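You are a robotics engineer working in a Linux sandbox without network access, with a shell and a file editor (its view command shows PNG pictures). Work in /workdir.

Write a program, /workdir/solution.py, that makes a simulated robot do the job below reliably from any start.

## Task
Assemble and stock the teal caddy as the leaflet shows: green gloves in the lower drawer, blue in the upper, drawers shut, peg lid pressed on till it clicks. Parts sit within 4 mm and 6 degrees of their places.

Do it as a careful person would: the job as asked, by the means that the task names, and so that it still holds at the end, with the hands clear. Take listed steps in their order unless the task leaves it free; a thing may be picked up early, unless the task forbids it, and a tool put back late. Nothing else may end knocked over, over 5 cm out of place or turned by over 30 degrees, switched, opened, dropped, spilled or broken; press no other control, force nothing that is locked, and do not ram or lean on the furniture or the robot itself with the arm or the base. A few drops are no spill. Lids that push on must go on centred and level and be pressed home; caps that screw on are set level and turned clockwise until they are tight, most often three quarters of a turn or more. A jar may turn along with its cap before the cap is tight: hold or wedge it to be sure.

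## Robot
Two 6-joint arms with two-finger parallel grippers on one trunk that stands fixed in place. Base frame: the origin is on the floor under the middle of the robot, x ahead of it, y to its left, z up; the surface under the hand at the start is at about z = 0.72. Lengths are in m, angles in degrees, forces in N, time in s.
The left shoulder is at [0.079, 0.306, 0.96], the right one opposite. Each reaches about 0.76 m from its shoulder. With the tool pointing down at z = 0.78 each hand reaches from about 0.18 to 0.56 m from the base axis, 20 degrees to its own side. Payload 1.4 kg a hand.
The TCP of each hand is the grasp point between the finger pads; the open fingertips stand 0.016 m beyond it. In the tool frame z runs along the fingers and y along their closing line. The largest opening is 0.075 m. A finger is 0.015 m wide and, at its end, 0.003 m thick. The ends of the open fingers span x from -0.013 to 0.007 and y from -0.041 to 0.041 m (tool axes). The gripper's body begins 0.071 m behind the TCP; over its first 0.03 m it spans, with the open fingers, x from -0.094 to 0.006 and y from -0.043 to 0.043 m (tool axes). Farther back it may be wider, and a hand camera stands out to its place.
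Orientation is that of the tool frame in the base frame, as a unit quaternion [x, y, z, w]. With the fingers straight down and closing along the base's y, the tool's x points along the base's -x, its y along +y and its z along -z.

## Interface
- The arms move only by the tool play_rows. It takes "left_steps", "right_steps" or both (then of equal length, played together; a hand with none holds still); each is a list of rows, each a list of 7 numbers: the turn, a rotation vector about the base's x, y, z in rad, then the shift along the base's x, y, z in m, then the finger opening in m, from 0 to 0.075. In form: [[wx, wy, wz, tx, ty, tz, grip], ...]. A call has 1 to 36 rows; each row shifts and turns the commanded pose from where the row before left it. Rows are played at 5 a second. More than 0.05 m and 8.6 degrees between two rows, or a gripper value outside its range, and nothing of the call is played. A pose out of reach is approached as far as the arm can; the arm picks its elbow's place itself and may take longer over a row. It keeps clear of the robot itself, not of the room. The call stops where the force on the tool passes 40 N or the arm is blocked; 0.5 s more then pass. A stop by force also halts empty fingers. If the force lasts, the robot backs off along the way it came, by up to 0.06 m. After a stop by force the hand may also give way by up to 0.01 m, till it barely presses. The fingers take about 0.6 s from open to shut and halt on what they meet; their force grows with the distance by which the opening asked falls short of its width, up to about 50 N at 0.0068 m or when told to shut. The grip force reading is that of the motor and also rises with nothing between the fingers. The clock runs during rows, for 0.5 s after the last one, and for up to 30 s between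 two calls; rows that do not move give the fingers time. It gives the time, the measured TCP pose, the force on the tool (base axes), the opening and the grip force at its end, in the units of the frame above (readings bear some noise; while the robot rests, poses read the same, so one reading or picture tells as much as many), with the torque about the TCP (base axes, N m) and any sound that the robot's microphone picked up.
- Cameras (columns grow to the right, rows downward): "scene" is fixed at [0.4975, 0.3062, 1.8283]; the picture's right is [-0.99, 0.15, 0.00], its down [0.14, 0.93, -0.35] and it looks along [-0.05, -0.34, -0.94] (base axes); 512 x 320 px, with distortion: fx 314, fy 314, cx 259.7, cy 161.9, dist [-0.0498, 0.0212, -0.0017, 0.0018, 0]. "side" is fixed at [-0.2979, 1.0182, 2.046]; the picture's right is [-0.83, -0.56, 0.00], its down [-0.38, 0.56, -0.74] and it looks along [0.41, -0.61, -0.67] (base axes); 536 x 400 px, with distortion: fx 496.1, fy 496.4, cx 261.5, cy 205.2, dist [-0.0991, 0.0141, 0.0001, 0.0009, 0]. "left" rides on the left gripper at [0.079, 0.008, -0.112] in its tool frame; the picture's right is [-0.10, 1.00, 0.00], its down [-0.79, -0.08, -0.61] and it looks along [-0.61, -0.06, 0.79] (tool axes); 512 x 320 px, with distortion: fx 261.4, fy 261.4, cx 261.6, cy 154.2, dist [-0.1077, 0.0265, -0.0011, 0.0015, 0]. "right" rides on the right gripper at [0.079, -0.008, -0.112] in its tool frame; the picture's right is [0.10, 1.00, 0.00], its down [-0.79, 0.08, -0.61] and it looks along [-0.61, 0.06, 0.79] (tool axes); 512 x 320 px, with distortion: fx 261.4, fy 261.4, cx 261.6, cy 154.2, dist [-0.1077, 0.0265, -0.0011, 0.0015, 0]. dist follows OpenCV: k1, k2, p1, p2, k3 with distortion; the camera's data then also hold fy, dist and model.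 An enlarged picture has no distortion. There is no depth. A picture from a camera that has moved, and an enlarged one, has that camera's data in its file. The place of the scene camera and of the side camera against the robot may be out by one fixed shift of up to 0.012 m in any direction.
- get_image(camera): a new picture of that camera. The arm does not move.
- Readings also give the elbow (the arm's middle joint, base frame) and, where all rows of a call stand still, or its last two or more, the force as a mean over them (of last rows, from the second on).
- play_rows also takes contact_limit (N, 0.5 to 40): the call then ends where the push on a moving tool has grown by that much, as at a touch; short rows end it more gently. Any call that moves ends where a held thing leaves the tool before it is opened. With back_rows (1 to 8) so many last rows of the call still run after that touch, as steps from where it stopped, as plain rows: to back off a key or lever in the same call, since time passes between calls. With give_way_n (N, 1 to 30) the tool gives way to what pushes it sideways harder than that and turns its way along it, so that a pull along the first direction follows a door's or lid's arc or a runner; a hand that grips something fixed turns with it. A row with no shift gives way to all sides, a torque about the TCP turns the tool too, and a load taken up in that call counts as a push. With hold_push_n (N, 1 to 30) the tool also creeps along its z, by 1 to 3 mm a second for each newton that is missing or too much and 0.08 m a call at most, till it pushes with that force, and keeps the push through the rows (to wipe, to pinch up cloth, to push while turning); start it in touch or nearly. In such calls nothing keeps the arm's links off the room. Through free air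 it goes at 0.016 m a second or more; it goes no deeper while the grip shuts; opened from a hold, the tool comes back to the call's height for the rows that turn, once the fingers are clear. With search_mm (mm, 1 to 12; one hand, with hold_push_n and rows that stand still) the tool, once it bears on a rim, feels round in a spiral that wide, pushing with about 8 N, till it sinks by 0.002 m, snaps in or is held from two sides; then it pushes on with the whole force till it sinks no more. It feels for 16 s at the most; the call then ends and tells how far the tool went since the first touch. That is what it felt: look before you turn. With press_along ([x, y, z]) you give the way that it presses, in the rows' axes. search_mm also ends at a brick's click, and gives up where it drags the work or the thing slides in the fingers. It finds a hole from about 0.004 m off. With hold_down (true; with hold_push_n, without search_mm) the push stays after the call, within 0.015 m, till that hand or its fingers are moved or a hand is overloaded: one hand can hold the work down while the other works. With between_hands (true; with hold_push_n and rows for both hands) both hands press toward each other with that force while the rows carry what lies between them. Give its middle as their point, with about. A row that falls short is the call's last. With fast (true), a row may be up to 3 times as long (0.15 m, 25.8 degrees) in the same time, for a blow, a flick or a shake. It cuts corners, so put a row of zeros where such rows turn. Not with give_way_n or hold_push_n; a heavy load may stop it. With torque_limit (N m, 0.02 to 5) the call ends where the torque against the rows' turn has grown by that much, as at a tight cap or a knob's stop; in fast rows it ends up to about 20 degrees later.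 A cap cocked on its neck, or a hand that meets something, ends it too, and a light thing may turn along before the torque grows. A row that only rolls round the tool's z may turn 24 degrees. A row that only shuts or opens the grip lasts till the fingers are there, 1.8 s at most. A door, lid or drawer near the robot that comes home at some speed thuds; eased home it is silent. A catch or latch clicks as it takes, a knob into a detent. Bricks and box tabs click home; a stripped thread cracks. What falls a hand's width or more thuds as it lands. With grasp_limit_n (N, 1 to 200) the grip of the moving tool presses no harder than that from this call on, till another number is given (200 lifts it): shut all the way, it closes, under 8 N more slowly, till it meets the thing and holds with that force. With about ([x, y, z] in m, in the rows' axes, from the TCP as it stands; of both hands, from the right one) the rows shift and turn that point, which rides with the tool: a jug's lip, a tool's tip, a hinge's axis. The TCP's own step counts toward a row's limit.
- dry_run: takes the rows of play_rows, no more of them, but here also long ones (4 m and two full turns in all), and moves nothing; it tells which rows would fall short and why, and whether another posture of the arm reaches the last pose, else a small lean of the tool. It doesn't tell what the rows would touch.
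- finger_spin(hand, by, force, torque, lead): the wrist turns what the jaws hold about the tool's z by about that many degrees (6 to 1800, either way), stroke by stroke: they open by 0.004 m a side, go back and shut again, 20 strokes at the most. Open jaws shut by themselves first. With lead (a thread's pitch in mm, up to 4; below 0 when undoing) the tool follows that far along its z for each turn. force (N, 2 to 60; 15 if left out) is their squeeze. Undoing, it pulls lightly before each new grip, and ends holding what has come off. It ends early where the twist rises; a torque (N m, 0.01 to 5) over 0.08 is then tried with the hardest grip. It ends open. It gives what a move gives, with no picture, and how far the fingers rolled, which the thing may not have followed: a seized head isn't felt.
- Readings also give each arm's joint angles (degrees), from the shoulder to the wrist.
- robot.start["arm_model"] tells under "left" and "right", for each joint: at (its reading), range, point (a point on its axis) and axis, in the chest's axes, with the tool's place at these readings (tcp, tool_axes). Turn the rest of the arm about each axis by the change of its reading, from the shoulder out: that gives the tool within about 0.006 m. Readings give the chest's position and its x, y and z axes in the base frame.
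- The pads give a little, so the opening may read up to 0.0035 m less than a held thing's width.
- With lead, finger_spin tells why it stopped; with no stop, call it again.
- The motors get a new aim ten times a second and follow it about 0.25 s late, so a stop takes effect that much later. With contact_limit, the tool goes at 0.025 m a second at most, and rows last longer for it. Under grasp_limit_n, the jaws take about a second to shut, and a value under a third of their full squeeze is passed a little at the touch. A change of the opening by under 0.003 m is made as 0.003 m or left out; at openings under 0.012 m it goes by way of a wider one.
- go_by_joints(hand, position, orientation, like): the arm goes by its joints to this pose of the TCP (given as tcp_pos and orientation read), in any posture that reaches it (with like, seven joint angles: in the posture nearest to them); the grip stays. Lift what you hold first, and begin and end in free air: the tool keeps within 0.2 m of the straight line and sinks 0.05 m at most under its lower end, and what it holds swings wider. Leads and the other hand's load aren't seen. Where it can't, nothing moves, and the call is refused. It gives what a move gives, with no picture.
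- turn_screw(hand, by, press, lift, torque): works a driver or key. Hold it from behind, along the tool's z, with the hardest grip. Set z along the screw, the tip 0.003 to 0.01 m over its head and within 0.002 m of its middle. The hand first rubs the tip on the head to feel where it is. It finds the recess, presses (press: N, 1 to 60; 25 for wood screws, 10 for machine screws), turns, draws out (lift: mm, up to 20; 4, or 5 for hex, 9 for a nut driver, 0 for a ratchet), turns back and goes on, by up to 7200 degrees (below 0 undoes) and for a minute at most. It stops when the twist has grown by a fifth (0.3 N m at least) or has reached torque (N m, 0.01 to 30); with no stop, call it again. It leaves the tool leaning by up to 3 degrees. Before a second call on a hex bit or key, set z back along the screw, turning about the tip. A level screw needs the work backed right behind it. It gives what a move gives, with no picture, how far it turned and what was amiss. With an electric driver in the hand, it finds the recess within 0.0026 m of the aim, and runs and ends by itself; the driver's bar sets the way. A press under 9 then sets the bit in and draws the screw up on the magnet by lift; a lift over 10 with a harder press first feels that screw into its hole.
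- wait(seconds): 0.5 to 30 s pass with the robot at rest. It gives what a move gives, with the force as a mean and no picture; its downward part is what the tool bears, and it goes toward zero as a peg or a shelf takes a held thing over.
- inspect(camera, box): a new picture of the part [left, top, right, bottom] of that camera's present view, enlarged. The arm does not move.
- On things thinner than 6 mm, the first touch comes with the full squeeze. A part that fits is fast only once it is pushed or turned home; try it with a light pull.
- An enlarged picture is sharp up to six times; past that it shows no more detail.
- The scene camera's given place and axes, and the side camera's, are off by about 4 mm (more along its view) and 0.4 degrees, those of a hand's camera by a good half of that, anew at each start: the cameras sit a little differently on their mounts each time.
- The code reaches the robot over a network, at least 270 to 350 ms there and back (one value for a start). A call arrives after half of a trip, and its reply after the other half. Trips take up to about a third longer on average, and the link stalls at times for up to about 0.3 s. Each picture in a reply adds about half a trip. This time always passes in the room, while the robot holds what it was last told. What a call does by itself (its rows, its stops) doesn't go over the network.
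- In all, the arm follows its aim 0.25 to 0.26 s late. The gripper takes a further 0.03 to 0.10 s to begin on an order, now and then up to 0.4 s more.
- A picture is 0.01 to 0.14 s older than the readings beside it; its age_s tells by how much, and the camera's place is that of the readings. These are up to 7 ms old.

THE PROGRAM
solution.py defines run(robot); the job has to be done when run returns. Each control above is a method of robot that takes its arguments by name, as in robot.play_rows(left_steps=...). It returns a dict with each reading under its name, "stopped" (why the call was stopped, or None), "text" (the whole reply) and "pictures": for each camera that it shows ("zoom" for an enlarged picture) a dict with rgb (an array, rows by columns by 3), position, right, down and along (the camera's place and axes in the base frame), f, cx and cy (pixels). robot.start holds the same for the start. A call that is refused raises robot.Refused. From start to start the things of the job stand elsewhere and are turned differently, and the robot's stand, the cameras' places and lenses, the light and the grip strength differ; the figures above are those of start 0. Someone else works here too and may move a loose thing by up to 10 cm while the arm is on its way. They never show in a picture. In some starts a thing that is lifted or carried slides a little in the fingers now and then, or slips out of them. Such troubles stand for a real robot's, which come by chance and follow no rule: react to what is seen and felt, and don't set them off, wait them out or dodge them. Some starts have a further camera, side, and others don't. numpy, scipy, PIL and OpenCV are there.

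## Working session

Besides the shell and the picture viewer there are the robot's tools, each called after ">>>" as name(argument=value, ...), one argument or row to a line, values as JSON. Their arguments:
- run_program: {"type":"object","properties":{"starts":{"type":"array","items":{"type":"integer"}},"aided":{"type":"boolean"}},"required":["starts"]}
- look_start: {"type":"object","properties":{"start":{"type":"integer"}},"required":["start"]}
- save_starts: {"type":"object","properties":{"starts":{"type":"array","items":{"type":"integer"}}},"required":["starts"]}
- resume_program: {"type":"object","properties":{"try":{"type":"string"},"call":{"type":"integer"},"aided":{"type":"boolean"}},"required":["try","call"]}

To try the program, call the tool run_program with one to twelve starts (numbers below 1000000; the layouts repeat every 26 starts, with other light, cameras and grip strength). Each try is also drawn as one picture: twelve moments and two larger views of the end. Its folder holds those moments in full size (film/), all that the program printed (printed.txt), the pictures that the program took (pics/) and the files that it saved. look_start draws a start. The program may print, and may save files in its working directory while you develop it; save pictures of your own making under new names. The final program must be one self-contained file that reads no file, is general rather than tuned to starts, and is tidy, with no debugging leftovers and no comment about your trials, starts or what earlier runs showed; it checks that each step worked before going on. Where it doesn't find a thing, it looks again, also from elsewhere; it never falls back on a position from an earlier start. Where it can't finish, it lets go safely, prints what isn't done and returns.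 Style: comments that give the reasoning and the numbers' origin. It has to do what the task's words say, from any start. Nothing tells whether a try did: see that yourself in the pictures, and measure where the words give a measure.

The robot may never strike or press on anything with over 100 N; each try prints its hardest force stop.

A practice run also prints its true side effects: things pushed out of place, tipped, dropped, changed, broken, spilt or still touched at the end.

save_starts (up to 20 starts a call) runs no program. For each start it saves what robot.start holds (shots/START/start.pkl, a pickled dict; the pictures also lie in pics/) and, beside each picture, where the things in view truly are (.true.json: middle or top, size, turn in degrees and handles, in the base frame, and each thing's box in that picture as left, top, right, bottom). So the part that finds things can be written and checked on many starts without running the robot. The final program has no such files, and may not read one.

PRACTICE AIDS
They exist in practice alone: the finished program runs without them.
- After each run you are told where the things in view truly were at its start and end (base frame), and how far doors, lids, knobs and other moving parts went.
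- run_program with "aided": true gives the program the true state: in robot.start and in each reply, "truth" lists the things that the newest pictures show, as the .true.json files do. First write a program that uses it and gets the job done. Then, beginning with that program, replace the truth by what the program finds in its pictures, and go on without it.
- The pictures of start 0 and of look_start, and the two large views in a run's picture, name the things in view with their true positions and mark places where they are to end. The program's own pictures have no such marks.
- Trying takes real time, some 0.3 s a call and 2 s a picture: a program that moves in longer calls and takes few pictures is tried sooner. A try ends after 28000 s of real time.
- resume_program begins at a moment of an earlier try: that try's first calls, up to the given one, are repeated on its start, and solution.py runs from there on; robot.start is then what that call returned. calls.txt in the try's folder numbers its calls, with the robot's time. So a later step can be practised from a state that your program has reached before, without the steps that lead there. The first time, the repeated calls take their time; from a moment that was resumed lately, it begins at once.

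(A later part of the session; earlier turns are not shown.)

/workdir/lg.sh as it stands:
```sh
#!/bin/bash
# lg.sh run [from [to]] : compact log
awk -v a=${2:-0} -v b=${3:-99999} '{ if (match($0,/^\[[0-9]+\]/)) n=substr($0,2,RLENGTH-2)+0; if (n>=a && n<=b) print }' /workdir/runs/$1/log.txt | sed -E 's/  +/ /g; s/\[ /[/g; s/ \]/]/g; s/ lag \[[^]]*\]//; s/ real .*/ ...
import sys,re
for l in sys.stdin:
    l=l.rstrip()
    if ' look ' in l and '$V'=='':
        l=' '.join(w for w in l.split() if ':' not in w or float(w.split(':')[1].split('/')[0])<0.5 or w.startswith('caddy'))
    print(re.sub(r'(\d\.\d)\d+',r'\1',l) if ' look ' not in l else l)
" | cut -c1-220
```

>>> run_program(
  starts=[158,162,168,163,156,157,161,169],
  aided=true,
)

```text
start 158: the program ran to its end; ended at 1097 s after 502 calls; force stops 0; side effects: none; picture: runs/031_start158/film.png
truly, at the start (base frame, m): long divider middle [0.67, -0.36, 0.753], turned 0.0 degrees; short divider middle [0.505, -0.22, 0.747], turned -90.0 degrees; short divider middle [0.505, -0.262, 0.747], turned -90.0 degrees; short divider middle [0.505, -0.304, 0.747], turned -90.0 degrees; white drawer middle [0.665, 0.17, 0.746], turned -90.0 degrees; white drawer middle [0.665, 0.043, 0.746], turned -90.0 degrees; green glove bundle middle [0.48, 0.175, 0.734], turned -90.0 degrees; blue glove bundle middle [0.48, 0.08, 0.734], turned -90.0 degrees; plaster tape roll middle [0.455, 0.0, 0.736], turned -90.0 degrees; pink lotion bottle middle [0.53, -0.485, 0.78], turned -90.0 degrees; red dressing carton middle [0.53, -0.405, 0.764], turned -90.0 degrees; brown antiseptic bottle middle [0.445, -0.355, 0.763], turned -90.0 degrees; yellow cotton bud tub middle [0.445, -0.42, 0.764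], turned -90.0 degrees; purple gauze roll middle [0.445, -0.49, 0.761], turned -90.0 degrees; peg lid middle [0.675, -0.46, 0.746], turned -90.0 degrees; grey parts tray middle [0.58, -0.155, 0.729], turned -90.0 degrees
truly, at the end (base frame, m): long divider middle [0.632, -0.203, 0.757], turned 90.0 degrees; short divider middle [0.595, -0.228, 0.751], turned -90.0 degrees; short divider middle [0.669, -0.203, 0.751], turned -90.0 degrees; short divider middle [0.594, -0.176, 0.751], turned -90.0 degrees; white drawer middle [0.621, -0.074, 0.8], turned -90.0 degrees; white drawer middle [0.62, -0.073, 0.75], turned -90.0 degrees; green glove bundle middle [0.629, -0.073, 0.742], turned -90.0 degrees; blue glove bundle middle [0.632, -0.076, 0.792], turned -91.0 degrees; plaster tape roll middle [0.633, -0.074, 0.846], turned -89.0 degrees; pink lotion bottle middle [0.674, -0.162, 0.784], turned -90.0 degrees; red dressing carton middle [0.673, -0.239, 0.768], turned -90.0 degrees; brown antiseptic bottle middle [0.599, -0.152, 0.767], turned -90.0 degrees; yellow cotton bud tub middle [0.596, -0.203, 0.768], turned -90.0 degrees; purple gauze roll middle [0.594, -0.253, 0.765], turned -91.0 degrees; peg lid middle [0.632, -0.074, 0.847], turned -90.0 degrees

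start 162: the program ran to its end; ended at 1221 s after 559 calls; force stops 0; side effects: none; picture: runs/031_start162/film.png
truly, at the start (base frame, m): long divider middle [0.67, -0.31, 0.753], turned 0.0 degrees; short divider middle [0.505, -0.17, 0.747], turned -90.0 degrees; short divider middle [0.505, -0.212, 0.747], turned -90.0 degrees; short divider middle [0.505, -0.254, 0.747], turned -90.0 degrees; white drawer middle [0.665, 0.22, 0.746], turned -90.0 degrees; white drawer middle [0.665, 0.093, 0.746], turned -90.0 degrees; green glove bundle middle [0.48, 0.225, 0.734], turned -90.0 degrees; blue glove bundle middle [0.48, 0.13, 0.734], turned -90.0 degrees; plaster tape roll middle [0.455, 0.05, 0.736], turned -90.0 degrees; pink lotion bottle middle [0.53, -0.435, 0.78], turned -90.0 degrees; red dressing carton middle [0.53, -0.355, 0.764], turned -90.0 degrees; brown antiseptic bottle middle [0.445, -0.305, 0.763], turned -90.0 degrees; yellow cotton bud tub middle [0.445, -0.37, 0.764], turned -90.0 degrees; purple gauze roll middle [0.445, -0.44, 0.761], turned -90.0 degrees; peg lid middle [0.675, -0.41, 0.746], turned -90.0 degrees
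truly, at the end (base frame, m): long divider middle [0.642, -0.153, 0.757], turned 92.0 degrees; short divider middle [0.68, -0.152, 0.751], turned -88.0 degrees; short divider middle [0.607, -0.18, 0.751], turned -88.0 degrees; short divider middle [0.605, -0.128, 0.751], turned -88.0 degrees; white drawer middle [0.625, -0.025, 0.8], turned -88.0 degrees; white drawer middle [0.625, -0.024, 0.75], turned -88.0 degrees; green glove bundle middle [0.632, -0.024, 0.742], turned -88.0 degrees; blue glove bundle middle [0.636, -0.025, 0.792], turned -87.0 degrees; plaster tape roll middle [0.638, -0.026, 0.846], turned -88.0 degrees; pink lotion bottle middle [0.681, -0.111, 0.784], turned -88.0 degrees; red dressing carton middle [0.68, -0.189, 0.768], turned -88.0 degrees; brown antiseptic bottle middle [0.605, -0.102, 0.767], turned -88.0 degrees; yellow cotton bud tub middle [0.606, -0.156, 0.768], turned -88.0 degrees; purple gauze roll middle [0.606, -0.205, 0.765], turned -88.0 degrees; peg lid middle [0.637, -0.025, 0.847], turned -88.0 degrees
Attempt 1 at the pink bottle: the right arm was stopped: row 10 (row 10: the arm would meet the other arm; short by 0.004 m and 0.0 degrees).
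Attempt 2 at the pink bottle: the right arm was stopped: row 3 (row 3: the arm would meet the other arm; short by 0.004 m and 0.0 degrees).

start 168: the program ran to its end; ended at 1263 s after 575 calls; force stops 0; side effects: none; picture: runs/031_start168/film.png
truly, at the start (base frame, m): long divider middle [0.57, -0.21, 0.753], turned 0.0 degrees; short divider middle [0.405, -0.07, 0.747], turned -90.0 degrees; short divider middle [0.405, -0.112, 0.747], turned -90.0 degrees; short divider middle [0.405, -0.154, 0.747], turned -90.0 degrees; white drawer middle [0.565, 0.32, 0.746], turned -90.0 degrees; white drawer middle [0.565, 0.193, 0.746], turned -90.0 degrees; green glove bundle middle [0.38, 0.325, 0.734], turned -90.0 degrees; blue glove bundle middle [0.38, 0.23, 0.734], turned -90.0 degrees; plaster tape roll middle [0.355, 0.15, 0.736], turned -90.0 degrees; pink lotion bottle middle [0.43, -0.335, 0.78], turned -90.0 degrees; red dressing carton middle [0.43, -0.255, 0.764], turned -90.0 degrees; brown antiseptic bottle middle [0.345, -0.205, 0.763], turned -90.0 degrees; yellow cotton bud tub middle [0.345, -0.27, 0.764], turned -90.0 degrees; purple gauze roll middle [0.345, -0.34, 0.761], turned -90.0 degrees; peg lid middle [0.575, -0.31, 0.746], turned -90.0 degrees; grey parts tray middle [0.48, -0.005, 0.729], turned -90.0 degrees
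truly, at the end (base frame, m): long divider middle [0.587, -0.083, 0.757], turned 88.0 degrees; short divider middle [0.624, -0.084, 0.751], turned -92.0 degrees; short divider middle [0.549, -0.108, 0.751], turned -92.0 degrees; short divider middle [0.551, -0.056, 0.751], turned -92.0 degrees; white drawer middle [0.578, 0.046, 0.75], turned -92.0 degrees; white drawer middle [0.58, 0.045, 0.8], turned -92.0 degrees; green glove bundle middle [0.586, 0.049, 0.742], turned -91.0 degrees; blue glove bundle middle [0.587, 0.045, 0.792], turned -93.0 degrees; plaster tape roll middle [0.592, 0.045, 0.846], turned -92.0 degrees; pink lotion bottle middle [0.627, -0.045, 0.784], turned -96.0 degrees; red dressing carton middle [0.624, -0.122, 0.768], turned -92.0 degrees; brown antiseptic bottle middle [0.554, -0.03, 0.767], turned -92.0 degrees; yellow cotton bud tub middle [0.55, -0.082, 0.768], turned -92.0 degrees; purple gauze roll middle [0.551, -0.134, 0.765], turned -92.0 degrees; peg lid middle [0.591, 0.045, 0.847], turned -91.0 degrees
Attempt 1 at the back divider: the right arm was stopped: row 10 (row 10: the arm would meet the other arm; short by 0.006 m and 0.0 degrees).
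Attempt 1 at the upper drawer: the drawer does not go into the tower.

start 163: the program ran to its end; ended at 1152 s after 526 calls; force stops 0; side effects: none; picture: runs/031_start163/film.png
truly, at the start (base frame, m): long divider middle [0.67, -0.21, 0.753], turned 0.0 degrees; short divider middle [0.505, -0.07, 0.747], turned -90.0 degrees; short divider middle [0.505, -0.112, 0.747], turned -90.0 degrees; short divider middle [0.505, -0.154, 0.747], turned -90.0 degrees; white drawer middle [0.665, 0.32, 0.746], turned -90.0 degrees; white drawer middle [0.665, 0.193, 0.746], turned -90.0 degrees; green glove bundle middle [0.48, 0.325, 0.734], turned -90.0 degrees; blue glove bundle middle [0.48, 0.23, 0.734], turned -90.0 degrees; plaster tape roll middle [0.455, 0.15, 0.736], turned -90.0 degrees; pink lotion bottle middle [0.53, -0.335, 0.78], turned -90.0 degrees; red dressing carton middle [0.53, -0.255, 0.764], turned -90.0 degrees; brown antiseptic bottle middle [0.445, -0.205, 0.763], turned -90.0 degrees; yellow cotton bud tub middle [0.445, -0.27, 0.764], turned -90.0 degrees; purple gauze roll middle [0.445, -0.34, 0.761], turned -90.0 degrees; peg lid middle [0.675, -0.31, 0.746], turned -90.0 degrees
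truly, at the end (base frame, m): long divider middle [0.628, -0.082, 0.757], turned 90.0 degrees; short divider middle [0.591, -0.108, 0.751], turned -90.0 degrees; short divider middle [0.665, -0.082, 0.751], turned -90.0 degrees; short divider middle [0.591, -0.056, 0.751], turned -90.0 degrees; white drawer middle [0.616, 0.047, 0.75], turned -90.0 degrees; white drawer middle [0.616, 0.047, 0.8], turned -90.0 degrees; green glove bundle middle [0.624, 0.045, 0.742], turned -90.0 degrees; blue glove bundle middle [0.626, 0.046, 0.792], turned -88.0 degrees; plaster tape roll middle [0.628, 0.047, 0.846], turned -87.0 degrees; pink lotion bottle middle [0.664, -0.041, 0.784], turned -92.0 degrees; red dressing carton middle [0.666, -0.121, 0.768], turned -90.0 degrees; brown antiseptic bottle middle [0.591, -0.029, 0.767], turned -90.0 degrees; yellow cotton bud tub middle [0.593, -0.08, 0.768], turned -90.0 degrees; purple gauze roll middle [0.591, -0.135, 0.765], turned -90.0 degrees; peg lid middle [0.627, 0.046, 0.847], turned -90.0 degrees

start 156: the program ran to its end; ended at 1104 s after 507 calls; force stops 0; side effects: none; picture: runs/031_start156/film.png
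truly, at the start (base frame, m): long divider middle [0.62, -0.26, 0.753], turned 0.0 degrees; short divider middle [0.455, -0.12, 0.747], turned -90.0 degrees; short divider middle [0.455, -0.162, 0.747], turned -90.0 degrees; short divider middle [0.455, -0.204, 0.747], turned -90.0 degrees; white drawer middle [0.615, 0.27, 0.746], turned -90.0 degrees; white drawer middle [0.615, 0.143, 0.746], turned -90.0 degrees; green glove bundle middle [0.43, 0.275, 0.734], turned -90.0 degrees; blue glove bundle middle [0.43, 0.18, 0.734], turned -90.0 degrees; plaster tape roll middle [0.405, 0.1, 0.736], turned -90.0 degrees; pink lotion bottle middle [0.48, -0.385, 0.78], turned -90.0 degrees; red dressing carton middle [0.48, -0.305, 0.764], turned -90.0 degrees; brown antiseptic bottle middle [0.395, -0.255, 0.763], turned -90.0 degrees; yellow cotton bud tub middle [0.395, -0.32, 0.764], turned -90.0 degrees; purple gauze roll middle [0.395, -0.39, 0.761], turned -90.0 degrees; peg lid middle [0.625, -0.36, 0.746], turned -90.0 degrees; grey parts tray middle [0.53, -0.055, 0.729], turned -90.0 degrees
truly, at the end (base frame, m): long divider middle [0.585, -0.103, 0.757], turned 90.0 degrees; short divider middle [0.622, -0.103, 0.751], turned -90.0 degrees; short divider middle [0.548, -0.129, 0.751], turned -90.0 degrees; short divider middle [0.549, -0.076, 0.751], turned -90.0 degrees; white drawer middle [0.574, 0.027, 0.8], turned -90.0 degrees; white drawer middle [0.574, 0.027, 0.75], turned -90.0 degrees; green glove bundle middle [0.583, 0.026, 0.742], turned -90.0 degrees; blue glove bundle middle [0.583, 0.026, 0.792], turned -90.0 degrees; plaster tape roll middle [0.586, 0.026, 0.846], turned -90.0 degrees; pink lotion bottle middle [0.626, -0.061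, 0.784], turned -90.0 degrees; red dressing carton middle [0.622, -0.142, 0.768], turned -90.0 degrees; brown antiseptic bottle middle [0.552, -0.049, 0.767], turned -91.0 degrees; yellow cotton bud tub middle [0.55, -0.104, 0.768], turned -90.0 degrees; purple gauze roll middle [0.548, -0.155, 0.765], turned -91.0 degrees; peg lid middle [0.586, 0.026, 0.847], turned -90.0 degrees

start 157: the program ran to its end; ended at 1124 s after 506 calls; force stops 0; side effects: none; picture: runs/031_start157/film.png
truly, at the start (base frame, m): long divider middle [0.62, -0.31, 0.753], turned 0.0 degrees; short divider middle [0.455, -0.17, 0.747], turned -90.0 degrees; short divider middle [0.455, -0.212, 0.747], turned -90.0 degrees; short divider middle [0.455, -0.254, 0.747], turned -90.0 degrees; white drawer middle [0.615, 0.22, 0.746], turned -90.0 degrees; white drawer middle [0.615, 0.093, 0.746], turned -90.0 degrees; green glove bundle middle [0.43, 0.225, 0.734], turned -90.0 degrees; blue glove bundle middle [0.43, 0.13, 0.734], turned -90.0 degrees; plaster tape roll middle [0.405, 0.05, 0.736], turned -90.0 degrees; pink lotion bottle middle [0.48, -0.435, 0.78], turned -90.0 degrees; red dressing carton middle [0.48, -0.355, 0.764], turned -90.0 degrees; brown antiseptic bottle middle [0.395, -0.305, 0.763], turned -90.0 degrees; yellow cotton bud tub middle [0.395, -0.37, 0.764], turned -90.0 degrees; purple gauze roll middle [0.395, -0.44, 0.761], turned -90.0 degrees; peg lid middle [0.625, -0.41, 0.746], turned -90.0 degrees; packet of large gloves middle [0.661, 0.392, 0.723], its own corners [[0.548, 0.299, 0.721], [0.663, 0.305, 0.72], [0.663, 0.48, 0.72], [0.549, 0.484, 0.726]], 75% lying open
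truly, at the end (base frame, m): long divider middle [0.584, -0.155, 0.757], turned 90.0 degrees; short divider middle [0.62, -0.154, 0.751], turned -90.0 degrees; short divider middle [0.547, -0.18, 0.751], turned -90.0 degrees; short divider middle [0.546, -0.128, 0.751], turned -90.0 degrees; white drawer middle [0.572, -0.024, 0.75], turned -90.0 degrees; white drawer middle [0.571, -0.024, 0.8], turned -90.0 degrees; green glove bundle middle [0.577, -0.026, 0.742], turned -90.0 degrees; blue glove bundle middle [0.584, -0.026, 0.792], turned -88.0 degrees; plaster tape roll middle [0.584, -0.025, 0.846], turned -90.0 degrees; pink lotion bottle middle [0.624, -0.113, 0.784], turned -89.0 degrees; red dressing carton middle [0.623, -0.191, 0.768], turned -90.0 degrees; brown antiseptic bottle middle [0.549, -0.104, 0.767], turned -90.0 degrees; yellow cotton bud tub middle [0.545, -0.154, 0.768], turned -90.0 degrees; purple gauze roll middle [0.547, -0.209, 0.765], turned -91.0 degrees; peg lid middle [0.584, -0.026, 0.847], turned -90.0 degrees

start 161: the program ran to its end; ended at 1076 s after 485 calls; force stops 0; side effects: none; picture: runs/031_start161/film.png
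truly, at the start (base frame, m): long divider middle [0.62, -0.21, 0.753], turned 0.0 degrees; short divider middle [0.455, -0.07, 0.747], turned -90.0 degrees; short divider middle [0.455, -0.112, 0.747], turned -90.0 degrees; short divider middle [0.455, -0.154, 0.747], turned -90.0 degrees; white drawer middle [0.615, 0.32, 0.746], turned -90.0 degrees; white drawer middle [0.615, 0.193, 0.746], turned -90.0 degrees; green glove bundle middle [0.43, 0.325, 0.734], turned -90.0 degrees; blue glove bundle middle [0.43, 0.23, 0.734], turned -90.0 degrees; plaster tape roll middle [0.405, 0.15, 0.736], turned -90.0 degrees; pink lotion bottle middle [0.48, -0.335, 0.78], turned -90.0 degrees; red dressing carton middle [0.48, -0.255, 0.764], turned -90.0 degrees; brown antiseptic bottle middle [0.395, -0.205, 0.763], turned -90.0 degrees; yellow cotton bud tub middle [0.395, -0.27, 0.764], turned -90.0 degrees; purple gauze roll middle [0.395, -0.34, 0.761], turned -90.0 degrees; peg lid middle [0.625, -0.31, 0.746], turned -90.0 degrees; grey parts tray middle [0.53, -0.005, 0.729], turned -90.0 degrees
truly, at the end (base frame, m): long divider middle [0.585, -0.077, 0.757], turned 90.0 degrees; short divider middle [0.548, -0.103, 0.751], turned -90.0 degrees; short divider middle [0.622, -0.078, 0.751], turned -90.0 degrees; short divider middle [0.549, -0.051, 0.751], turned -90.0 degrees; white drawer middle [0.574, 0.049, 0.8], turned -90.0 degrees; white drawer middle [0.574, 0.049, 0.75], turned -90.0 degrees; green glove bundle middle [0.579, 0.051, 0.742], turned -90.0 degrees; blue glove bundle middle [0.584, 0.05, 0.792], turned -90.0 degrees; plaster tape roll middle [0.585, 0.049, 0.846], turned -89.0 degrees; pink lotion bottle middle [0.627, -0.037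, 0.784], turned -90.0 degrees; red dressing carton middle [0.624, -0.115, 0.768], turned -91.0 degrees; brown antiseptic bottle middle [0.552, -0.025, 0.767], turned -90.0 degrees; yellow cotton bud tub middle [0.55, -0.078, 0.768], turned -91.0 degrees; purple gauze roll middle [0.551, -0.13, 0.765], turned -88.0 degrees; peg lid middle [0.585, 0.051, 0.847], turned -90.0 degrees

start 169: the program ran to its end; ended at 1025 s after 510 calls; force stops 0; side effects: none; picture: runs/031_start169/film.png
truly, at the start (base frame, m): long divider middle [0.62, -0.36, 0.753], turned 0.0 degrees; short divider middle [0.455, -0.22, 0.747], turned -90.0 degrees; short divider middle [0.455, -0.262, 0.747], turned -90.0 degrees; short divider middle [0.455, -0.304, 0.747], turned -90.0 degrees; white drawer middle [0.615, 0.17, 0.746], turned -90.0 degrees; white drawer middle [0.615, 0.043, 0.746], turned -90.0 degrees; green glove bundle middle [0.43, 0.175, 0.734], turned -90.0 degrees; blue glove bundle middle [0.43, 0.08, 0.734], turned -90.0 degrees; plaster tape roll middle [0.405, 0.0, 0.736], turned -90.0 degrees; pink lotion bottle middle [0.48, -0.485, 0.78], turned -90.0 degrees; red dressing carton middle [0.48, -0.405, 0.764], turned -90.0 degrees; brown antiseptic bottle middle [0.395, -0.355, 0.763], turned -90.0 degrees; yellow cotton bud tub middle [0.395, -0.42, 0.764], turned -90.0 degrees; purple gauze roll middle [0.395, -0.49, 0.761], turned -90.0 degrees; peg lid middle [0.625, -0.46, 0.746], turned -90.0 degrees; packet of large gloves middle [0.661, 0.342, 0.723], its own corners [[0.547, 0.25, 0.721], [0.663, 0.255, 0.72], [0.663, 0.43, 0.72], [0.549, 0.434, 0.726]], 75% lying open
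truly, at the end (base frame, m): long divider middle [0.6, -0.2, 0.757], turned 89.0 degrees; short divider middle [0.563, -0.227, 0.751], turned -91.0 degrees; short divider middle [0.637, -0.201, 0.751], turned -90.0 degrees; short divider middle [0.564, -0.175, 0.751], turned -90.0 degrees; white drawer middle [0.588, -0.072, 0.8], turned -92.0 degrees; white drawer middle [0.59, -0.073, 0.75], turned -90.0 degrees; green glove bundle middle [0.599, -0.072, 0.742], turned -90.0 degrees; blue glove bundle middle [0.6, -0.072, 0.792], turned -90.0 degrees; plaster tape roll middle [0.602, -0.073, 0.846], turned -92.0 degrees; pink lotion bottle middle [0.639, -0.161, 0.784], turned -90.0 degrees; red dressing carton middle [0.639, -0.24, 0.768], turned -91.0 degrees; brown antiseptic bottle middle [0.568, -0.149, 0.767], turned -91.0 degrees; yellow cotton bud tub middle [0.562, -0.2, 0.768], turned -90.0 degrees; purple gauze roll middle [0.563, -0.251, 0.765], turned -90.0 degrees; peg lid middle [0.601, -0.072, 0.847], turned -91.0 degrees
```

```bash
cd /workdir
cp -r src src_031; for s in 158 156 161; do ./lg.sh 031_start$s | awk '/plan the purple/{p=1} p' | grep -E 'plan|  *at |check the' | cut -c1-130; done; cat /tmp/mc1.txt
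```

```text
[336] plan the purple gauze roll right 1.3 turn 0.0 last 0.0 at [0. 0. 68.] azimuth -30 tilt 30
[348] at [-4.0 2.2 84.3 0.8 2.6 0.4] in hand [-2.9 0.0 -2.0 0.1 1.8 -0.1] off [3 -1 0] tilt 2
[351] at [1.8 -1.7 61.3 -0.3 -0.4 -0.1] in hand [-3.3 0.0 -1.5 0.2 1.6 -0.1] off [3 -2 0] tilt 2
[354] at [1.1 0.0 64.8 0.0 -0.2 -0.0] in hand [-3.5 0.0 -1.3 0.2 1.3 -0.1] off [3 -1 0] tilt 1
[357] at [1.2 -0.1 49.2 -0.0 -0.4 -0.0] in hand [-3.5 0.0 -1.3 0.2 1.1 -0.1] off [3 -2 0] tilt 1
[360] at [-0.7 1.6 12.9 0.2 0.1 -0.] in hand [-3.2 -0.0 -1.5 0.2 1.4 -0.1] off [3 -2 0] tilt 1
[363] at [1.7 0.4 0.4 -0.2 -0.4 -0.1] in hand [-3.2 -0.0 -1.6 0.2 0.9 -0.1] off [4 -2 -1] tilt 1
[367] check the purple gauze roll [0.3 0.6 0.8 -0.0 0.1 -0.0] 0.8/193 off [3 -2 1] tilt 0
[367] plan the yellow tub right 1.3 turn 0.0 last 0.0 at [0. 0. 74.] azimuth 50 tilt 35
[379] at [-2.4 3.5 86.6 -0.3 0.7 0.0] in hand [-3.4 0.1 -1.0 -0.3 0.2 0.2] off [3 -1 1] tilt 1
[382] at [-1.8 -1.7 61.4 0.0 0.5 -0.2] in hand [-3.2 0.2 -1.7 -0.5 -0.0 0.3] off [2 -1 1] tilt 1
[385] at [-0.0 -1.1 60.3 0.2 0.0 0.3] in hand [-3.2 0.2 -2.1 -0.6 -0.0 0.4] off [2 0 2] tilt 1
[388] at [-0.6 -1.6 49.2 0.4 0.0 -0.1] in hand [-2.7 0.2 -2.6 -0.6 -0.4 0.4] off [2 0 1] tilt 1
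[391] at [-0.0 -0.5 9.8 -0.0 -0.0 -0.0] in hand [-2.1 0.2 -1.0 -0.6 -0.5 0.4] off [2 0 0] tilt 1
[394] at [2.0 0.4 0.3 0.7 -0.8 0.0] in hand [-2.1 0.1 -0.8 -0.6 -1.3 0.4] off [2 0 0] tilt 0
[398] check the yellow tub [1.1 -0.1 0.1 0.2 -0.1 -0.0] 0.8/73 off [2 0 0] tilt 0
[398] plan the brown bottle right 1.1 turn 0.0 last 0.0 at [0. 0. 74.] azimuth 70 tilt 45
[410] at [-1.2 -1.3 85.4 -1.2 0.5 -0.1] in hand [-4.4 0.0 -3.1 -0.1 0.6 0.1] off [2 -1 1] tilt 1
[413] at [-2.8 -1.7 56.5 -0.3 0.8 -0.2] in hand [-4.6 0.0 -2.5 -0.1 0.9 0.1] off [1 0 1] tilt 0
[416] at [-0.1 -2.0 60.6 0.1 0.4 -0.2] in hand [-4.4 0.0 -2.8 -0.1 0.7 0.1] off [2 0 1] tilt 1
[419] at [-1.8 -1.6 61.5 0.5 0.1 -0.0] in hand [-4.1 0.0 -3.8 -0.2 0.4 0.1] off [2 0 1] tilt 1
[422] at [-0.6 -1.6 64.0 -0.4 -0.0 0.1] in hand [-4.2 0.0 -3.4 -0.2 0.6 0.1] off [2 0 2] tilt 1
[425] at [-2.7 -0.9 43.8 -0.2 0.4 0.] in hand [-4.4 0.0 -3.0 -0.2 0.7 0.1] off [1 0 1] tilt 0
[428] at [-2.8 -1.0 5.1 0.4 0.4 -0.1] in hand [-4.5 0.0 -3.0 -0.2 0.3 0.2] off [1 0 1] tilt 0
[431] at [2.6 -1.9 2.1 -0.5 -0.3 -0.0] in hand [-4.1 0.0 -4.2 -0.2 1.0 0.2] off [1 0 2] tilt 1
[435] check the brown bottle [2.1 -0.8 1.7 0.2 1.1 -0.0] 0.6/106 off [0 0 1] tilt 0
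[435] plan the red carton right 1.1 turn 0.0 last 0.0 at [-3. 0. 74.] azimuth 0 tilt 60
[447] at [0.2 0.2 76.4 -0.2 -0.2 0.2] in hand [4.6 -0.0 3.1 -0.0 -0.6 -0.0] off [2 -1 0] tilt 1
[450] at [1.1 -0.1 64.1 0.1 -0.0 -0.] in hand [4.7 0. 4.0 -0.0 -0.3 -0.0] off [3 -3 0] tilt 1
[453] at [-0.4 0.8 49.2 0.1 -0.1 0.1] in hand [4.9 -0.0 2.9 -0.1 -0.6 -0.1] off [2 -1 0] tilt 1
[456] at [-2.0 0.1 9.7 0.0 0.8 -0.2] in hand [5.4 -0.0 2.5 -0.1 0.0 -0.1] off [2 -1 0] tilt 1
[459] at [2.8 1.9 0.7 0.1 -0.4 0.3] in hand [5.4 -0.1 2.2 -0.1 0.1 -0.1] off [1 -2 -1] tilt 2
[463] check the red carton [2.5 1.7 0.6 -0.7 1.0 -0.0] 0.8/71 off [0 -1 0] tilt 0
[463] plan the pink bottle right 1.3 turn 0.0 last 0.0 at [0. 0. 106.] azimuth 0 tilt 50
[476] at [-11.9 -2.1 78.1 -1.0 3.3 0.3] in hand [1.0 -0.0 -1.3 0.0 1.8 -0.1] off [3 -1 1] tilt 4
[479] at [-3.1 0.3 59.9 -0. 0.7 -0.3] in hand [0.7 0.0 0.0 0.1 1.9 -0.1] off [4 -1 1] tilt 2
[482] at [-1.6 -1.1 59.6 -0.1 0.3 0.2] in hand [0.6 0.0 -0.0 0.1 1.8 -0.2] off [4 -2 1] tilt 1
[485] at [0.6 0.1 65.3 0.2 -0.4 -0.0] in hand [0.9 0.0 -0.9 0.2 1.6 -0.2] off [4 -2 2] tilt 1
[488] at [1.8 0.4 51.8 0.1 -0.1 0.0] in hand [0.9 0.0 -0.7 0.2 2.0 -0.3] off [3 -1 1] tilt 1
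[491] at [-2.3 -0.2 11.4 -0.1 1.4 0.1] in hand [1.1 0.0 -1.4 0.2 3.2 -0.3] off [2 0 1] tilt 1
[494] at [5.4 1.2 2.0 0.2 -1.1 -0.2] in hand [1.0 -0.0 -1.2 0.2 2.7 -0.3] off [3 -1 2] tilt 1
[498] check the pink bottle [1.2 2.0 0.7 -0.4 0.5 0.0] 0.6/104 off [-1 0 0] tilt 0
[499] check the lower drawer [0.0 0.0 0.2 -0.2 -0.2 -0.2] 0.6/25 off [2 -1 -1] tilt 0
[500] check the upper drawer [0.3 -0.2 0.2 -0.2 0.0 -0.2] 0.5/25 off [1 -1 0] tilt 0
[342] plan the purple gauze roll right 1.3 turn 0.0 last 0.0 at [0. 0. 68.] azimuth 50 tilt 25
[355] at [-4.4 1.5 84.5 -1.0 1.2 0.0] in hand [-0.8 0.0 -2.2 -0.1 1.3 0.0] off [13 1 0] tilt 0
[358] at [0.2 2.9 64.2 0.0 -0.0 -0.0] in hand [-1.0 0.0 -1.9 -0.2 1.5 0.1] off [13 2 0] tilt 2
[361] at [-0.5 0.0 61.8 -0.0 0.0 -0.0] in hand [-0.9 0.0 -1.9 -0.1 1.4 0.1] off [13 2 -1] tilt 2
[364] at [-3.4 -1.3 46.1 -0.0 0.6 -0.0] in hand [-0.8 0.0 -2.1 -0.2 1.3 0.1] off [13 1 0] tilt 1
[367] at [-2.4 -1.2 9.4 0.2 0.4 0.2] in hand [-0.8 0.0 -2.3 -0.2 0.7 0.1] off [13 1 0] tilt 1
[370] at [-0.3 -0.8 1.2 -0.1 0.3 -0.3] in hand [-0.8 0.0 -2.5 -0.2 0.7 0.1] off [13 1 0] tilt 1
[374] check the purple gauze roll [0.7 -0.1 1.2 0.3 -0. -0.0] 0.8/182 off [13 1 1] tilt 0
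[374] plan the yellow tub right 1.3 turn 0.0 last 0.0 at [0. 0. 74.] azimuth 50 tilt 30
[383] at [-2.0 1.9 86.4 -0.5 0.3 -0.1] in hand [-2.1 -0.0 -1.6 0.1 0.6 -0.0] off [13 1 1] tilt 0
[386] at [-2.5 1.8 59.7 -0.1 0.5 -0.1] in hand [-2.3 -0.0 -1.3 0.1 0.7 -0.0] off [13 2 1] tilt 0
[389] at [-1.6 0.1 61.2 0.1 0.4 -0.1] in hand [-2.1 -0.0 -1.5 0.1 0.4 -0.0] off [13 2 1] tilt 0
[392] at [0.1 -0.2 65.0 0.2 -0.1 0.2] in hand [-1.6 -0.0 -2.1 0.1 -0.0 -0.0] off [13 1 1] tilt 0
[395] at [1.9 -1.8 51.1 -0.4 -0.0 -0.2] in hand [-2.1 -0.0 -2.1 0.1 0.5 -0.0] off [12 1 1] tilt 0
[398] at [-2.7 -0.4 6.8 0.6 0.0 0.1] in hand [-0.7 -0.0 -0.7 0.1 -0.6 -0.0] off [13 1 -1] tilt 0
[401] at [2.9 -0.2 0.8 -0.1 -0.4 -0.0] in hand [-0.7 -0.0 -0.6 0.1 -0.7 -0.0] off [13 2 -1] tilt 1
[405] check the yellow tub [1.9 -0.9 0.1 0.5 0.1 0.] 0.8/81 off [12 2 -1] tilt 0
[405] plan the brown bottle right 1.2 turn 0.0 last 0.0 at [0. 0. 74.] azimuth 80 tilt 45
[414] at [-2.7 -1.8 86.6 -0.4 0.2 -0.1] in hand [1.5 0.0 -2.4 -0.1 0.7 0.1] off [13 1 1] tilt 0
[417] at [-5.6 0.1 58.6 -0.4 1.6 -0.0] in hand [1.4 0.0 -2.0 -0.1 0.8 0.1] off [13 1 1] tilt 1
[420] at [-1.4 1.5 58.7 0.0 0.3 0.1] in hand [1.2 -0.0 -1.5 -0.1 0.8 0.1] off [13 1 1] tilt 1
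[423] at [-0.7 0.3 63.7 -0.1 0.2 0.0] in hand [1.4 -0.0 -2.0 -0.2 0.7 0.2] off [13 1 1] tilt 0
[426] at [1.1 0.9 53.2 -0.2 -0.0 0.0] in hand [1.4 -0.0 -2.2 -0.2 0.8 0.2] off [13 1 0] tilt 0
[429] at [-0.1 2.4 11.5 0.7 -0.1 -0.0] in hand [1.5 -0.0 -2.2 -0.2 0.1 0.2] off [12 2 1] tilt 1
[432] at [3.8 1.2 1.6 -0.1 -0.6 -0.1] in hand [1.7 -0.1 -2.7 -0.2 0.4 0.2] off [13 1 1] tilt 1
[436] check the brown bottle [1.8 0.8 1.0 -0.4 1.1 -0.0] 0.7/90 off [11 1 0] tilt 0
[436] plan the red carton right 1.1 turn 0.0 last 0.0 at [-3. 0. 74.] azimuth 0 tilt 60
[448] at [-1.0 1.7 85.4 0.1 0.1 0.4] in hand [0.4 -0.0 -0.0 -0.0 -0.1 -0.1] off [14 1 0] tilt 0
[451] at [-1.2 0.4 63.3 0.1 0.3 0.2] in hand [0.5 -0.0 -0.0 -0.0 0.2 -0.1] off [14 1 -1] tilt 0
[454] at [-0.8 0.8 50.1 -0.2 0.4 -0.1] in hand [0.8 -0.0 -0.3 -0.0 0.3 -0.1] off [14 1 0] tilt 1
[457] at [-1.3 1.1 10.8 0.3 0.2 0.1] in hand [1.1 -0.1 -0.7 -0.0 0.6 -0.2] off [13 1 0] tilt 0
[460] at [0.9 -0.6 0.6 0.0 -0.7 0.0] in hand [1.5 -0.1 -0.9 -0.0 0.3 -0.2] off [13 1 0] tilt 1
[464] check the red carton [0.8 -0.5 0.6 -0.2 0.2 0.3] 0.8/65 off [13 1 0] tilt 0
[464] plan the pink bottle right 1.2 turn 0.0 last 0.0 at [0. 0. 106.] azimuth 30 tilt 55
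[476] at [-7.7 0.1 77.4 -0.4 1.2 -0.4] in hand [-1.5 0.0 -0.7 0.0 -0.5 -0.0] off [14 1 2] tilt 2
[479] at [-2.1 0.5 60.1 -0.3 0.5 0.3] in hand [-1.8 0.1 0.6 0.0 -0.4 -0.1] off [15 1 0] tilt 1
[482] at [-2.2 -1.4 58.3 0.0 0.4 -0.1] in hand [-1.7 0.1 0.0 0.0 -0.6 -0.1] off [14 1 1] tilt 1
[485] at [-3.9 -2.6 61.2 -0.4 0.5 -0.0] in hand [-1.1 0.1 -2.1 0.0 -0.9 -0.1] off [12 1 2] tilt 1
[488] at [-0.6 -0.1 64.4 -0.0 0.4 0.0] in hand [-1.2 0.1 -1.4 0.0 -0.7 -0.1] off [13 1 2] tilt 1
[491] at [0.7 -2.0 47.1 -0.3 -0.1 -0.2] in hand [-1.3 0.1 -1.4 0.0 -1.0 -0.1] off [13 0 1] tilt 1
[494] at [0.0 -1.8 12.5 -0.5 0.7 -0.2] in hand [-1.5 0.2 -0.5 0.0 0. -0.1] off [13 1 1] tilt 1
[497] at [2.3 1.1 1.8 0.0 0.1 0.0] in hand [-1.6 0.2 -0.0 0.0 0.5 -0.1] off [13 1 1] tilt 1
[501] check the pink bottle [1.4 1.7 -0.5 -0.3 0.7 -0.0] 0.6/119 off [11 0 -1] tilt 0
[502] check the lower drawer [-0.3 -0.0 0.1 -0.0 -0.3 -0.3] 0.6/6 off [13 0 -1] tilt 0
[505] check the lower drawer [0.6 0.1 0.2 -0.2 -0.0 -0.7] 0.8/47 off [14 1 0] tilt 0
[506] check the upper drawer [0.5 0.0 -0.0 0.0 0.4 -0.5] 0.7/44 off [14 0 0] tilt 0
[334] plan the purple gauze roll right 1.3 turn 0.0 last 0.0 at [0. 0. 68.] azimuth 50 tilt 20
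[347] at [0.0 0.5 87.3 -0.8 0.7 0.3] in hand [-1.0 0.0 -1.7 -0.3 0.6 0.1] off [-2 0 0] tilt 0
[350] at [-2.4 0.6 60.9 0.1 0.7 -0.1] in hand [-1.4 0.0 -1.0 -0.4 0.6 0.1] off [-2 0 -1] tilt 1
[353] at [2.9 -0.0 65.4 -0.1 -0.4 0.0] in hand [-1.2 0.0 -1.3 -0.4 0.6 0.1] off [-2 0 0] tilt 2
[356] at [-1.2 -0.6 64.0 -0.0 0.3 0.0] in hand [-1.1 0.0 -1.4 -0.4 0.6 0.1] off [-2 0 0] tilt 1
[359] at [1.7 0.0 52.4 0.2 -0.2 0.0] in hand [-1.1 0. -1.4 -0.4 0.5 0.1] off [-2 0 0] tilt 2
[362] at [2.4 -0.2 11.8 0.8 -0.8 -0.3] in hand [-0.5 -0.0 -2.2 -0.4 -0.5 0.1] off [-2 0 0] tilt 1
[365] at [4.4 -0.3 1.4 0.0 -0.6 -0.1] in hand [-0.7 -0.0 -2.0 -0.4 -0.6 0.1] off [-2 0 0] tilt 1
[369] check the purple gauze roll [3.2 -0.3 1.3 0.2 0.7 -0.0] 0.8/178 off [-2 0 1] tilt 0
[369] plan the yellow tub right 1.3 turn 0.0 last 0.0 at [0. 0. 74.] azimuth 40 tilt 25
[378] at [0.8 0.1 86.3 0.3 -0.7 0.2] in hand [0.4 0.0 -1.8 0.0 -1.0 -0.] off [-2 0 -1] tilt 0
[381] at [0.2 -0.1 62.1 -0.1 0.1 -0.1] in hand [0.2 0.0 -1.7 0.0 -0.8 -0.0] off [-2 0 -1] tilt 1
[384] at [0.7 1.0 51.9 0.2 -0.1 0.2] in hand [0.4 0.0 -1.9 0.0 -1. -0.0] off [-2 0 0] tilt 1
[387] at [1.0 1.2 12.7 0.3 -0.3 0.0] in hand [0.3 0.0 -1.4 0.1 -1.1 -0.0] off [-2 1 0] tilt 1
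[390] at [4.7 0.5 0.2 0.0 -0.7 -0.4] in hand [0.0 0.0 -1.0 0.1 -1.3 -0.0] off [-2 1 -1] tilt 1
[394] check the yellow tub [2.4 -0.4 0.2 0.2 0.2 0.0] 0.7/83 off [-3 0 -1] tilt 0
[394] plan the brown bottle right 1.2 turn 0.0 last 0.0 at [0. 0. 74.] azimuth 80 tilt 40
[403] at [-1.1 -2.5 85.1 -0.3 0.5 0.0] in hand [-0.5 -0.0 -4.2 -0.2 -0.4 0.1] off [-3 0 1] tilt 1
[406] at [0.9 -0.1 62.7 -0.1 0.1 -0.0] in hand [-0.5 -0.0 -4.1 -0.2 -0.4 0.2] off [-3 1 1] tilt 0
[409] at [-0.1 -0.4 50.2 -0.9 0.4 -0.0] in hand [-0.6 -0.0 -3.8 -0.2 0.3 0.2] off [-3 0 1] tilt 0
[412] at [3.5 3.2 14.9 1.1 -0.4 -0.0] in hand [-0.6 -0.0 -3.4 -0.2 -0.8 0.2] off [-3 0 1] tilt 1
[415] at [3.7 0.6 1.8 -0.4 -0.4 0.1] in hand [-0.8 -0.0 -4.2 -0.2 0.1 0.2] off [-3 1 1] tilt 1
[419] check the brown bottle [2.7 0.4 1.2 -0.2 1.0 0.0] 0.7/106 off [-4 0 0] tilt 0
[419] plan the red carton right 1.1 turn 0.0 last 0.0 at [-3. 0. 74.] azimuth 0 tilt 60
[431] at [0.1 -0.1 87.8 -0.0 0.1 0.1] in hand [-0.4 -0.0 -0.6 -0.0 0.4 -0.1] off [-2 -1 0] tilt 0
[434] at [-1.6 -0.5 62.1 -0.3 0.3 0.2] in hand [0.0 -0.1 -1.2 -0.0 0.3 -0.2] off [-3 -1 0] tilt 0
[437] at [-0.0 -0.9 62.0 -0.2 0.2 -0.1] in hand [-0.0 -0.1 -1.0 -0.0 0.6 -0.3] off [-2 -1 0] tilt 0
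[440] at [-0.6 1.4 49.4 0.2 -0.3 0.2] in hand [0.1 -0.1 -1.5 -0.1 0.2 -0.3] off [-2 -1 0] tilt 1
[443] at [0.2 0.0 11.1 0.4 -0.1 -0.1] in hand [0.4 -0.2 -1.6 -0.1 0.4 -0.3] off [-3 -1 -1] tilt 1
[446] at [4.0 0.0 1.5 -0.0 -1.3 -0.0] in hand [-0.2 -0.2 -1.9 -0.1 -0.7 -0.3] off [-2 1 0] tilt 1
[450] check the red carton [1.6 0.6 0.9 -0.5 0.6 -0.0] 0.7/64 off [-3 -1 0] tilt 0
[450] plan the pink bottle right 1.3 turn 0.0 last 0.0 at [0. 0. 106.] azimuth 0 tilt 50
[463] at [-7.5 -1.5 81.3 -0.4 -0.2 0.2] in hand [-2.5 0.0 -2.3 0.2 -1.5 -0.3] off [-2 0 2] tilt 1
[466] at [-0.5 -0.0 63.5 -0.1 0.0 -0.0] in hand [-2.6 0.0 -1.7 0.3 -1.8 -0.4] off [-2 -1 2] tilt 2
[469] at [-0.7 -1.1 48.2 -0.1 0.1 -0.1] in hand [-2.6 -0.0 -1.8 0.4 -1.7 -0.5] off [-1 0 2] tilt 2
[472] at [-2.5 -1.2 9.7 -0.2 1.5 -0.1] in hand [-2.5 -0. -2.3 0.3 -0.6 -0.4] off [-3 1 2] tilt 2
[475] at [5.1 1.8 2.3 0.5 -0.2 0.2] in hand [-2.7 0.0 -1.6 0.3 -0.3 -0.4] off [-3 0 2] tilt 1
[479] check the pink bottle [1.8 1.1 0.0 -0.6 0.9 -0.0] 0.6/104 off [-5 1 0] tilt 0
[480] check the lower drawer [-0.2 -0.1 0.1 0.1 -0.1 0.2] 0.4/20 off [-3 2 0] tilt 0
[483] check the lower drawer [0.9 0.3 0.4 0.2 -0.1 0.4] 0.9/49 off [-1 2 0] tilt 0
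[484] check the upper drawer [0.8 0.1 -0.1 0.2 0.4 0.4] 0.8/43 off [-1 1 0] tilt 0
0 the long divider          base 1.27 plan 1.00 pick 1.00 [0.29 0.83 1.27 1.27 1.27 1.29 1.32 1.32 1.32 1.32]
0 the back divider          base 1.34 plan 0.80 pick 0.90 [-9.   -9.    0.26  0.76  0.76  0.84  1.18  1.23  1.34  1.34]
0 the front right divider   base 1.39 plan 0.60 pick 0.70 [-9.   -9.   -9.   -9.    0.77  1.19  1.36  1.39  1.39  1.39]
0 the front left divider    base 1.23 plan 0.80 pick 0.80 [-9.   -9.    0.84  1.19  1.25  1.29  1.29  1.29  1.29  1.29]
0 the lower drawer          base 1.02 plan 0.70 pick 0.70 [-9.   -9.   -9.    0.4   0.78  1.    1.    1.    1.    1.  ]
0 the green gloves          base -0.65 plan 0.70 pick 0.70 [-9.   -9.   -9.   -1.36 -1.23 -0.94 -0.94 -0.86 -0.68 -0.66]
0 the upper drawer          base 1.16 plan 0.80 pick 0.80 [-9.   -9.    0.75  1.13  1.13  1.13  1.13  1.13  1.13  1.16]
0 the blue gloves           base 0.94 plan 1.00 pick 1.00 [0.21 0.76 0.92 0.92 0.92 0.93 0.93 0.93 0.94 0.94]
0 the peg lid               base 1.31 plan 0.80 pick 1.00 [-9.   -9.   -0.13  0.44  0.92  1.15  1.19  1.29  1.3   1.3 ]
0 the tape roll             base 1.21 plan 1.00 pick 1.00 [1.21 1.21 1.21 1.21 1.21 1.21 1.21 1.21 1.21 1.21]
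0 the purple gauze roll     base 1.38 plan 1.00 pick 1.00 [1.21 1.26 1.26 1.27 1.32 1.32 1.35 1.36 1.38 1.38]
0 the yellow tub            base 1.36 plan 1.00 pick 1.00 [0.56 0.95 1.25 1.25 1.25 1.36 1.36 1.36 1.36 1.36]
0 the brown bottle          base 1.21 plan 0.90 pick 0.90 [-9.    0.91  1.01  1.01  1.01  1.19  1.21  1.21  1.21  1.21]
0 the red carton            base 1.14 plan 0.80 pick 0.80 [-9.   -9.    0.81  1.14  1.14  1.14  1.14  1.14  1.14  1.14]
0 the pink bottle           base 1.29 plan 1.00 pick 1.00 [1.29 1.29 1.29 1.29 1.29 1.29 1.29 1.3  1.3  1.3 ]
7 the long divider          base 0.70 plan 0.80 pick 1.00 [-9.   -9.   -0.41 -0.13 -0.    0.03  0.28  0.37  0.45  0.88]
7 the back divider          base 1.16 plan 0.70 pick 0.90 [-9.   -9.   -9.    0.26  0.76  0.76  1.16  1.16  1.16  1.16]
7 the front right divider   base 1.35 plan 0.80 pick 0.90 [-9.   -9.    0.26  0.79  1.21  1.22  1.33  1.33  1.34  1.35]
7 the front left divider    base 1.21 plan 0.80 pick 0.80 [-9.   -9.    0.78  0.78  1.16  1.2   1.21  1.21  1.29  1.29]
7 the lower drawer          base 1.23 plan 0.80 pick 0.80 [-9.   -9.    0.25  0.26  1.11  1.12  1.21  1.23  1.25  1.25]
7 the green gloves          base -0.72 plan 0.60 pick 0.60 [-9.   -9.   -9.   -9.   -1.1  -0.81 -0.81 -0.73 -0.73 -0.73]
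7 the upper drawer          base 1.26 plan 0.80 pick 0.80 [-9.   -9.    0.76  0.76  0.77  0.79  1.11  1.19  1.26  1.26]
7 the blue gloves           base 0.80 plan 1.00 pick 1.00 [0.2  0.6  0.79 0.79 0.79 0.79 0.79 0.79 0.79 0.8 ]
7 the peg lid               base 0.64 plan 0.40 pick 1.00 [-9.   -9.   -9.   -9.   -9.   -9.    0.24  0.65  0.89  0.9 ]
7 the tape roll             base 1.18 plan 1.00 pick 1.00 [1.18 1.18 1.18 1.18 1.18 1.18 1.18 1.18 1.18 1.18]
7 the purple gauze roll     base 1.34 plan 1.00 pick 1.00 [0.05 0.55 0.82 1.04 1.04 1.22 1.24 1.34 1.34 1.34]
7 the yellow tub            base 1.34 plan 1.00 pick 1.00 [0.93 1.04 1.22 1.22 1.22 1.34 1.34 1.34 1.34 1.34]
7 the brown bottle          base 1.19 plan 1.00 pick 1.00 [0.89 1.18 1.19 1.19 1.19 1.19 1.19 1.19 1.19 1.19]
7 the red carton            base 1.14 plan 0.90 pick 1.00 [-9.    0.76  0.77  1.14  1.14  1.14  1.14  1.14  1.14  1.14]
7 the pink bottle           base 1.27 plan 1.00 pick 1.00 [1.27 1.27 1.27 1.27 1.27 1.27 1.27 1.27 1.27 1.27]
12 the long divider          base 0.72 plan 1.00 pick 1.00 [0.55 0.55 0.6  0.7  0.83 1.01 1.01 1.02 1.12 1.26]
12 the back divider          base 1.34 plan 1.00 pick 1.00 [0.3  0.84 0.99 1.18 1.23 1.34 1.34 1.34 1.34 1.34]
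12 the front right divider   base 1.39 plan 0.70 pick 0.70 [-9.   -9.   -9.    1.35  1.39  1.39  1.39  1.39  1.39  1.39]
12 the front left divider    base 1.23 plan 0.70 pick 0.70 [-9.   -9.   -9.    0.23  1.27  1.29  1.29  1.29  1.29  1.29]
12 the lower drawer          base 1.15 plan 0.90 pick 0.90 [-9.    0.53  0.75  0.75  1.12  1.12  1.12  1.12  1.12  1.15]
12 the green gloves          base -0.64 plan 0.30 pick 0.30 [-9.   -9.   -9.   -9.   -9.   -9.   -9.   -0.85 -0.68 -0.65]
12 the upper drawer          base 1.16 plan 1.00 pick 1.00 [0.64 0.83 0.99 1.13 1.13 1.13 1.13 1.13 1.13 1.16]
12 the blue gloves           base 0.96 plan 0.70 pick 0.70 [-9.   -9.   -9.    0.95  0.95  0.95  0.96  0.96  0.96  0.96]
12 the peg lid               base 1.30 plan 0.90 pick 1.00 [-9.    0.79  1.06  1.19  1.19  1.19  1.29  1.3   1.3   1.3 ]
12 the tape roll             base 1.21 plan 1.00 pick 1.00 [1.2  1.21 1.21 1.21 1.21 1.21 1.21 1.21 1.21 1.21]
12 the purple gauze roll     base 1.36 plan 1.00 pick 1.00 [1.22 1.25 1.25 1.26 1.27 1.27 1.32 1.35 1.36 1.36]
12 the yellow tub            base 1.36 plan 1.00 pick 1.00 [1.23 1.25 1.25 1.25 1.33 1.35 1.35 1.36 1.36 1.36]
12 the brown bottle          base 1.20 plan 1.00 pick 1.00 [0.02 0.02 0.9  1.01 1.2  1.2  1.2  1.2  1.2  1.2 ]
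12 the red carton            base 1.14 plan 0.90 pick 0.90 [-9.    0.78  0.79  0.8   1.14  1.14  1.14  1.14  1.14  1.14]
12 the pink bottle           base 1.29 plan 1.00 pick 1.00 [1.29 1.29 1.29 1.29 1.29 1.29 1.29 1.29 1.29 1.3 ]
2 the long divider          base 0.35 plan 0.90 pick 0.90 [-9.   -0.24  0.2   0.25  0.33  0.34  0.34  0.34  0.39  0.68]
2 the back divider          base 1.22 plan 0.90 pick 0.90 [-9.    0.42  0.51  0.79  0.82  0.82  1.17  1.21  1.28  1.28]
2 the front right divider   base 1.37 plan 0.90 pick 1.00 [-9.    0.74  1.22  1.3   1.37  1.37  1.37  1.37  1.37  1.37]
2 the front left divider    base 1.23 plan 1.00 pick 1.00 [0.31 0.33 0.75 1.2  1.23 1.27 1.27 1.29 1.29 1.29]
2 the lower drawer          base 1.22 plan 0.80 pick 0.80 [-9.   -9.    0.29  1.15  1.18  1.21  1.21  1.24  1.24  1.24]
2 the green gloves          base -1.14 plan 0.40 pick 0.50 [-9.   -9.   -9.   -9.   -9.   -9.   -1.58 -1.42 -1.41 -1.41]
2 the upper drawer          base 1.22 plan 0.80 pick 0.80 [-9.   -9.    0.3   0.76  1.12  1.18  1.19  1.21  1.25  1.27]
2 the blue gloves           base 0.81 plan 0.90 pick 1.00 [-9.    0.24  0.32  0.63  0.77  0.8   0.8   0.8   0.8   0.81]
2 the peg lid               base 0.42 plan 0.80 pick 1.00 [-9.   -9.    0.37  0.74  0.76  0.78  0.79  0.96  1.18  1.29]
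2 the tape roll             base 1.18 plan 1.00 pick 1.00 [0.88 0.88 1.18 1.18 1.18 1.18 1.18 1.18 1.18 1.18]
2 the purple gauze roll     base 1.35 plan 1.00 pick 1.00 [0.07 0.84 0.95 1.02 1.24 1.25 1.34 1.35 1.35 1.35]
2 the yellow tub            base 1.35 plan 1.00 pick 1.00 [1.24 1.24 1.24 1.24 1.24 1.35 1.35 1.35 1.35 1.35]
2 the brown bottle          base 1.19 plan 1.00 pick 1.00 [0.51 0.89 0.89 0.9  0.9  1.19 1.19 1.19 1.19 1.19]
2 the red carton            base 1.14 plan 1.00 pick 1.00 [0.79 0.79 1.14 1.14 1.14 1.14 1.14 1.14 1.14 1.14]
2 the pink bottle           base 1.29 plan 1.00 pick 1.00 [1.29 1.29 1.29 1.29 1.29 1.29 1.29 1.29 1.29 1.29]
```

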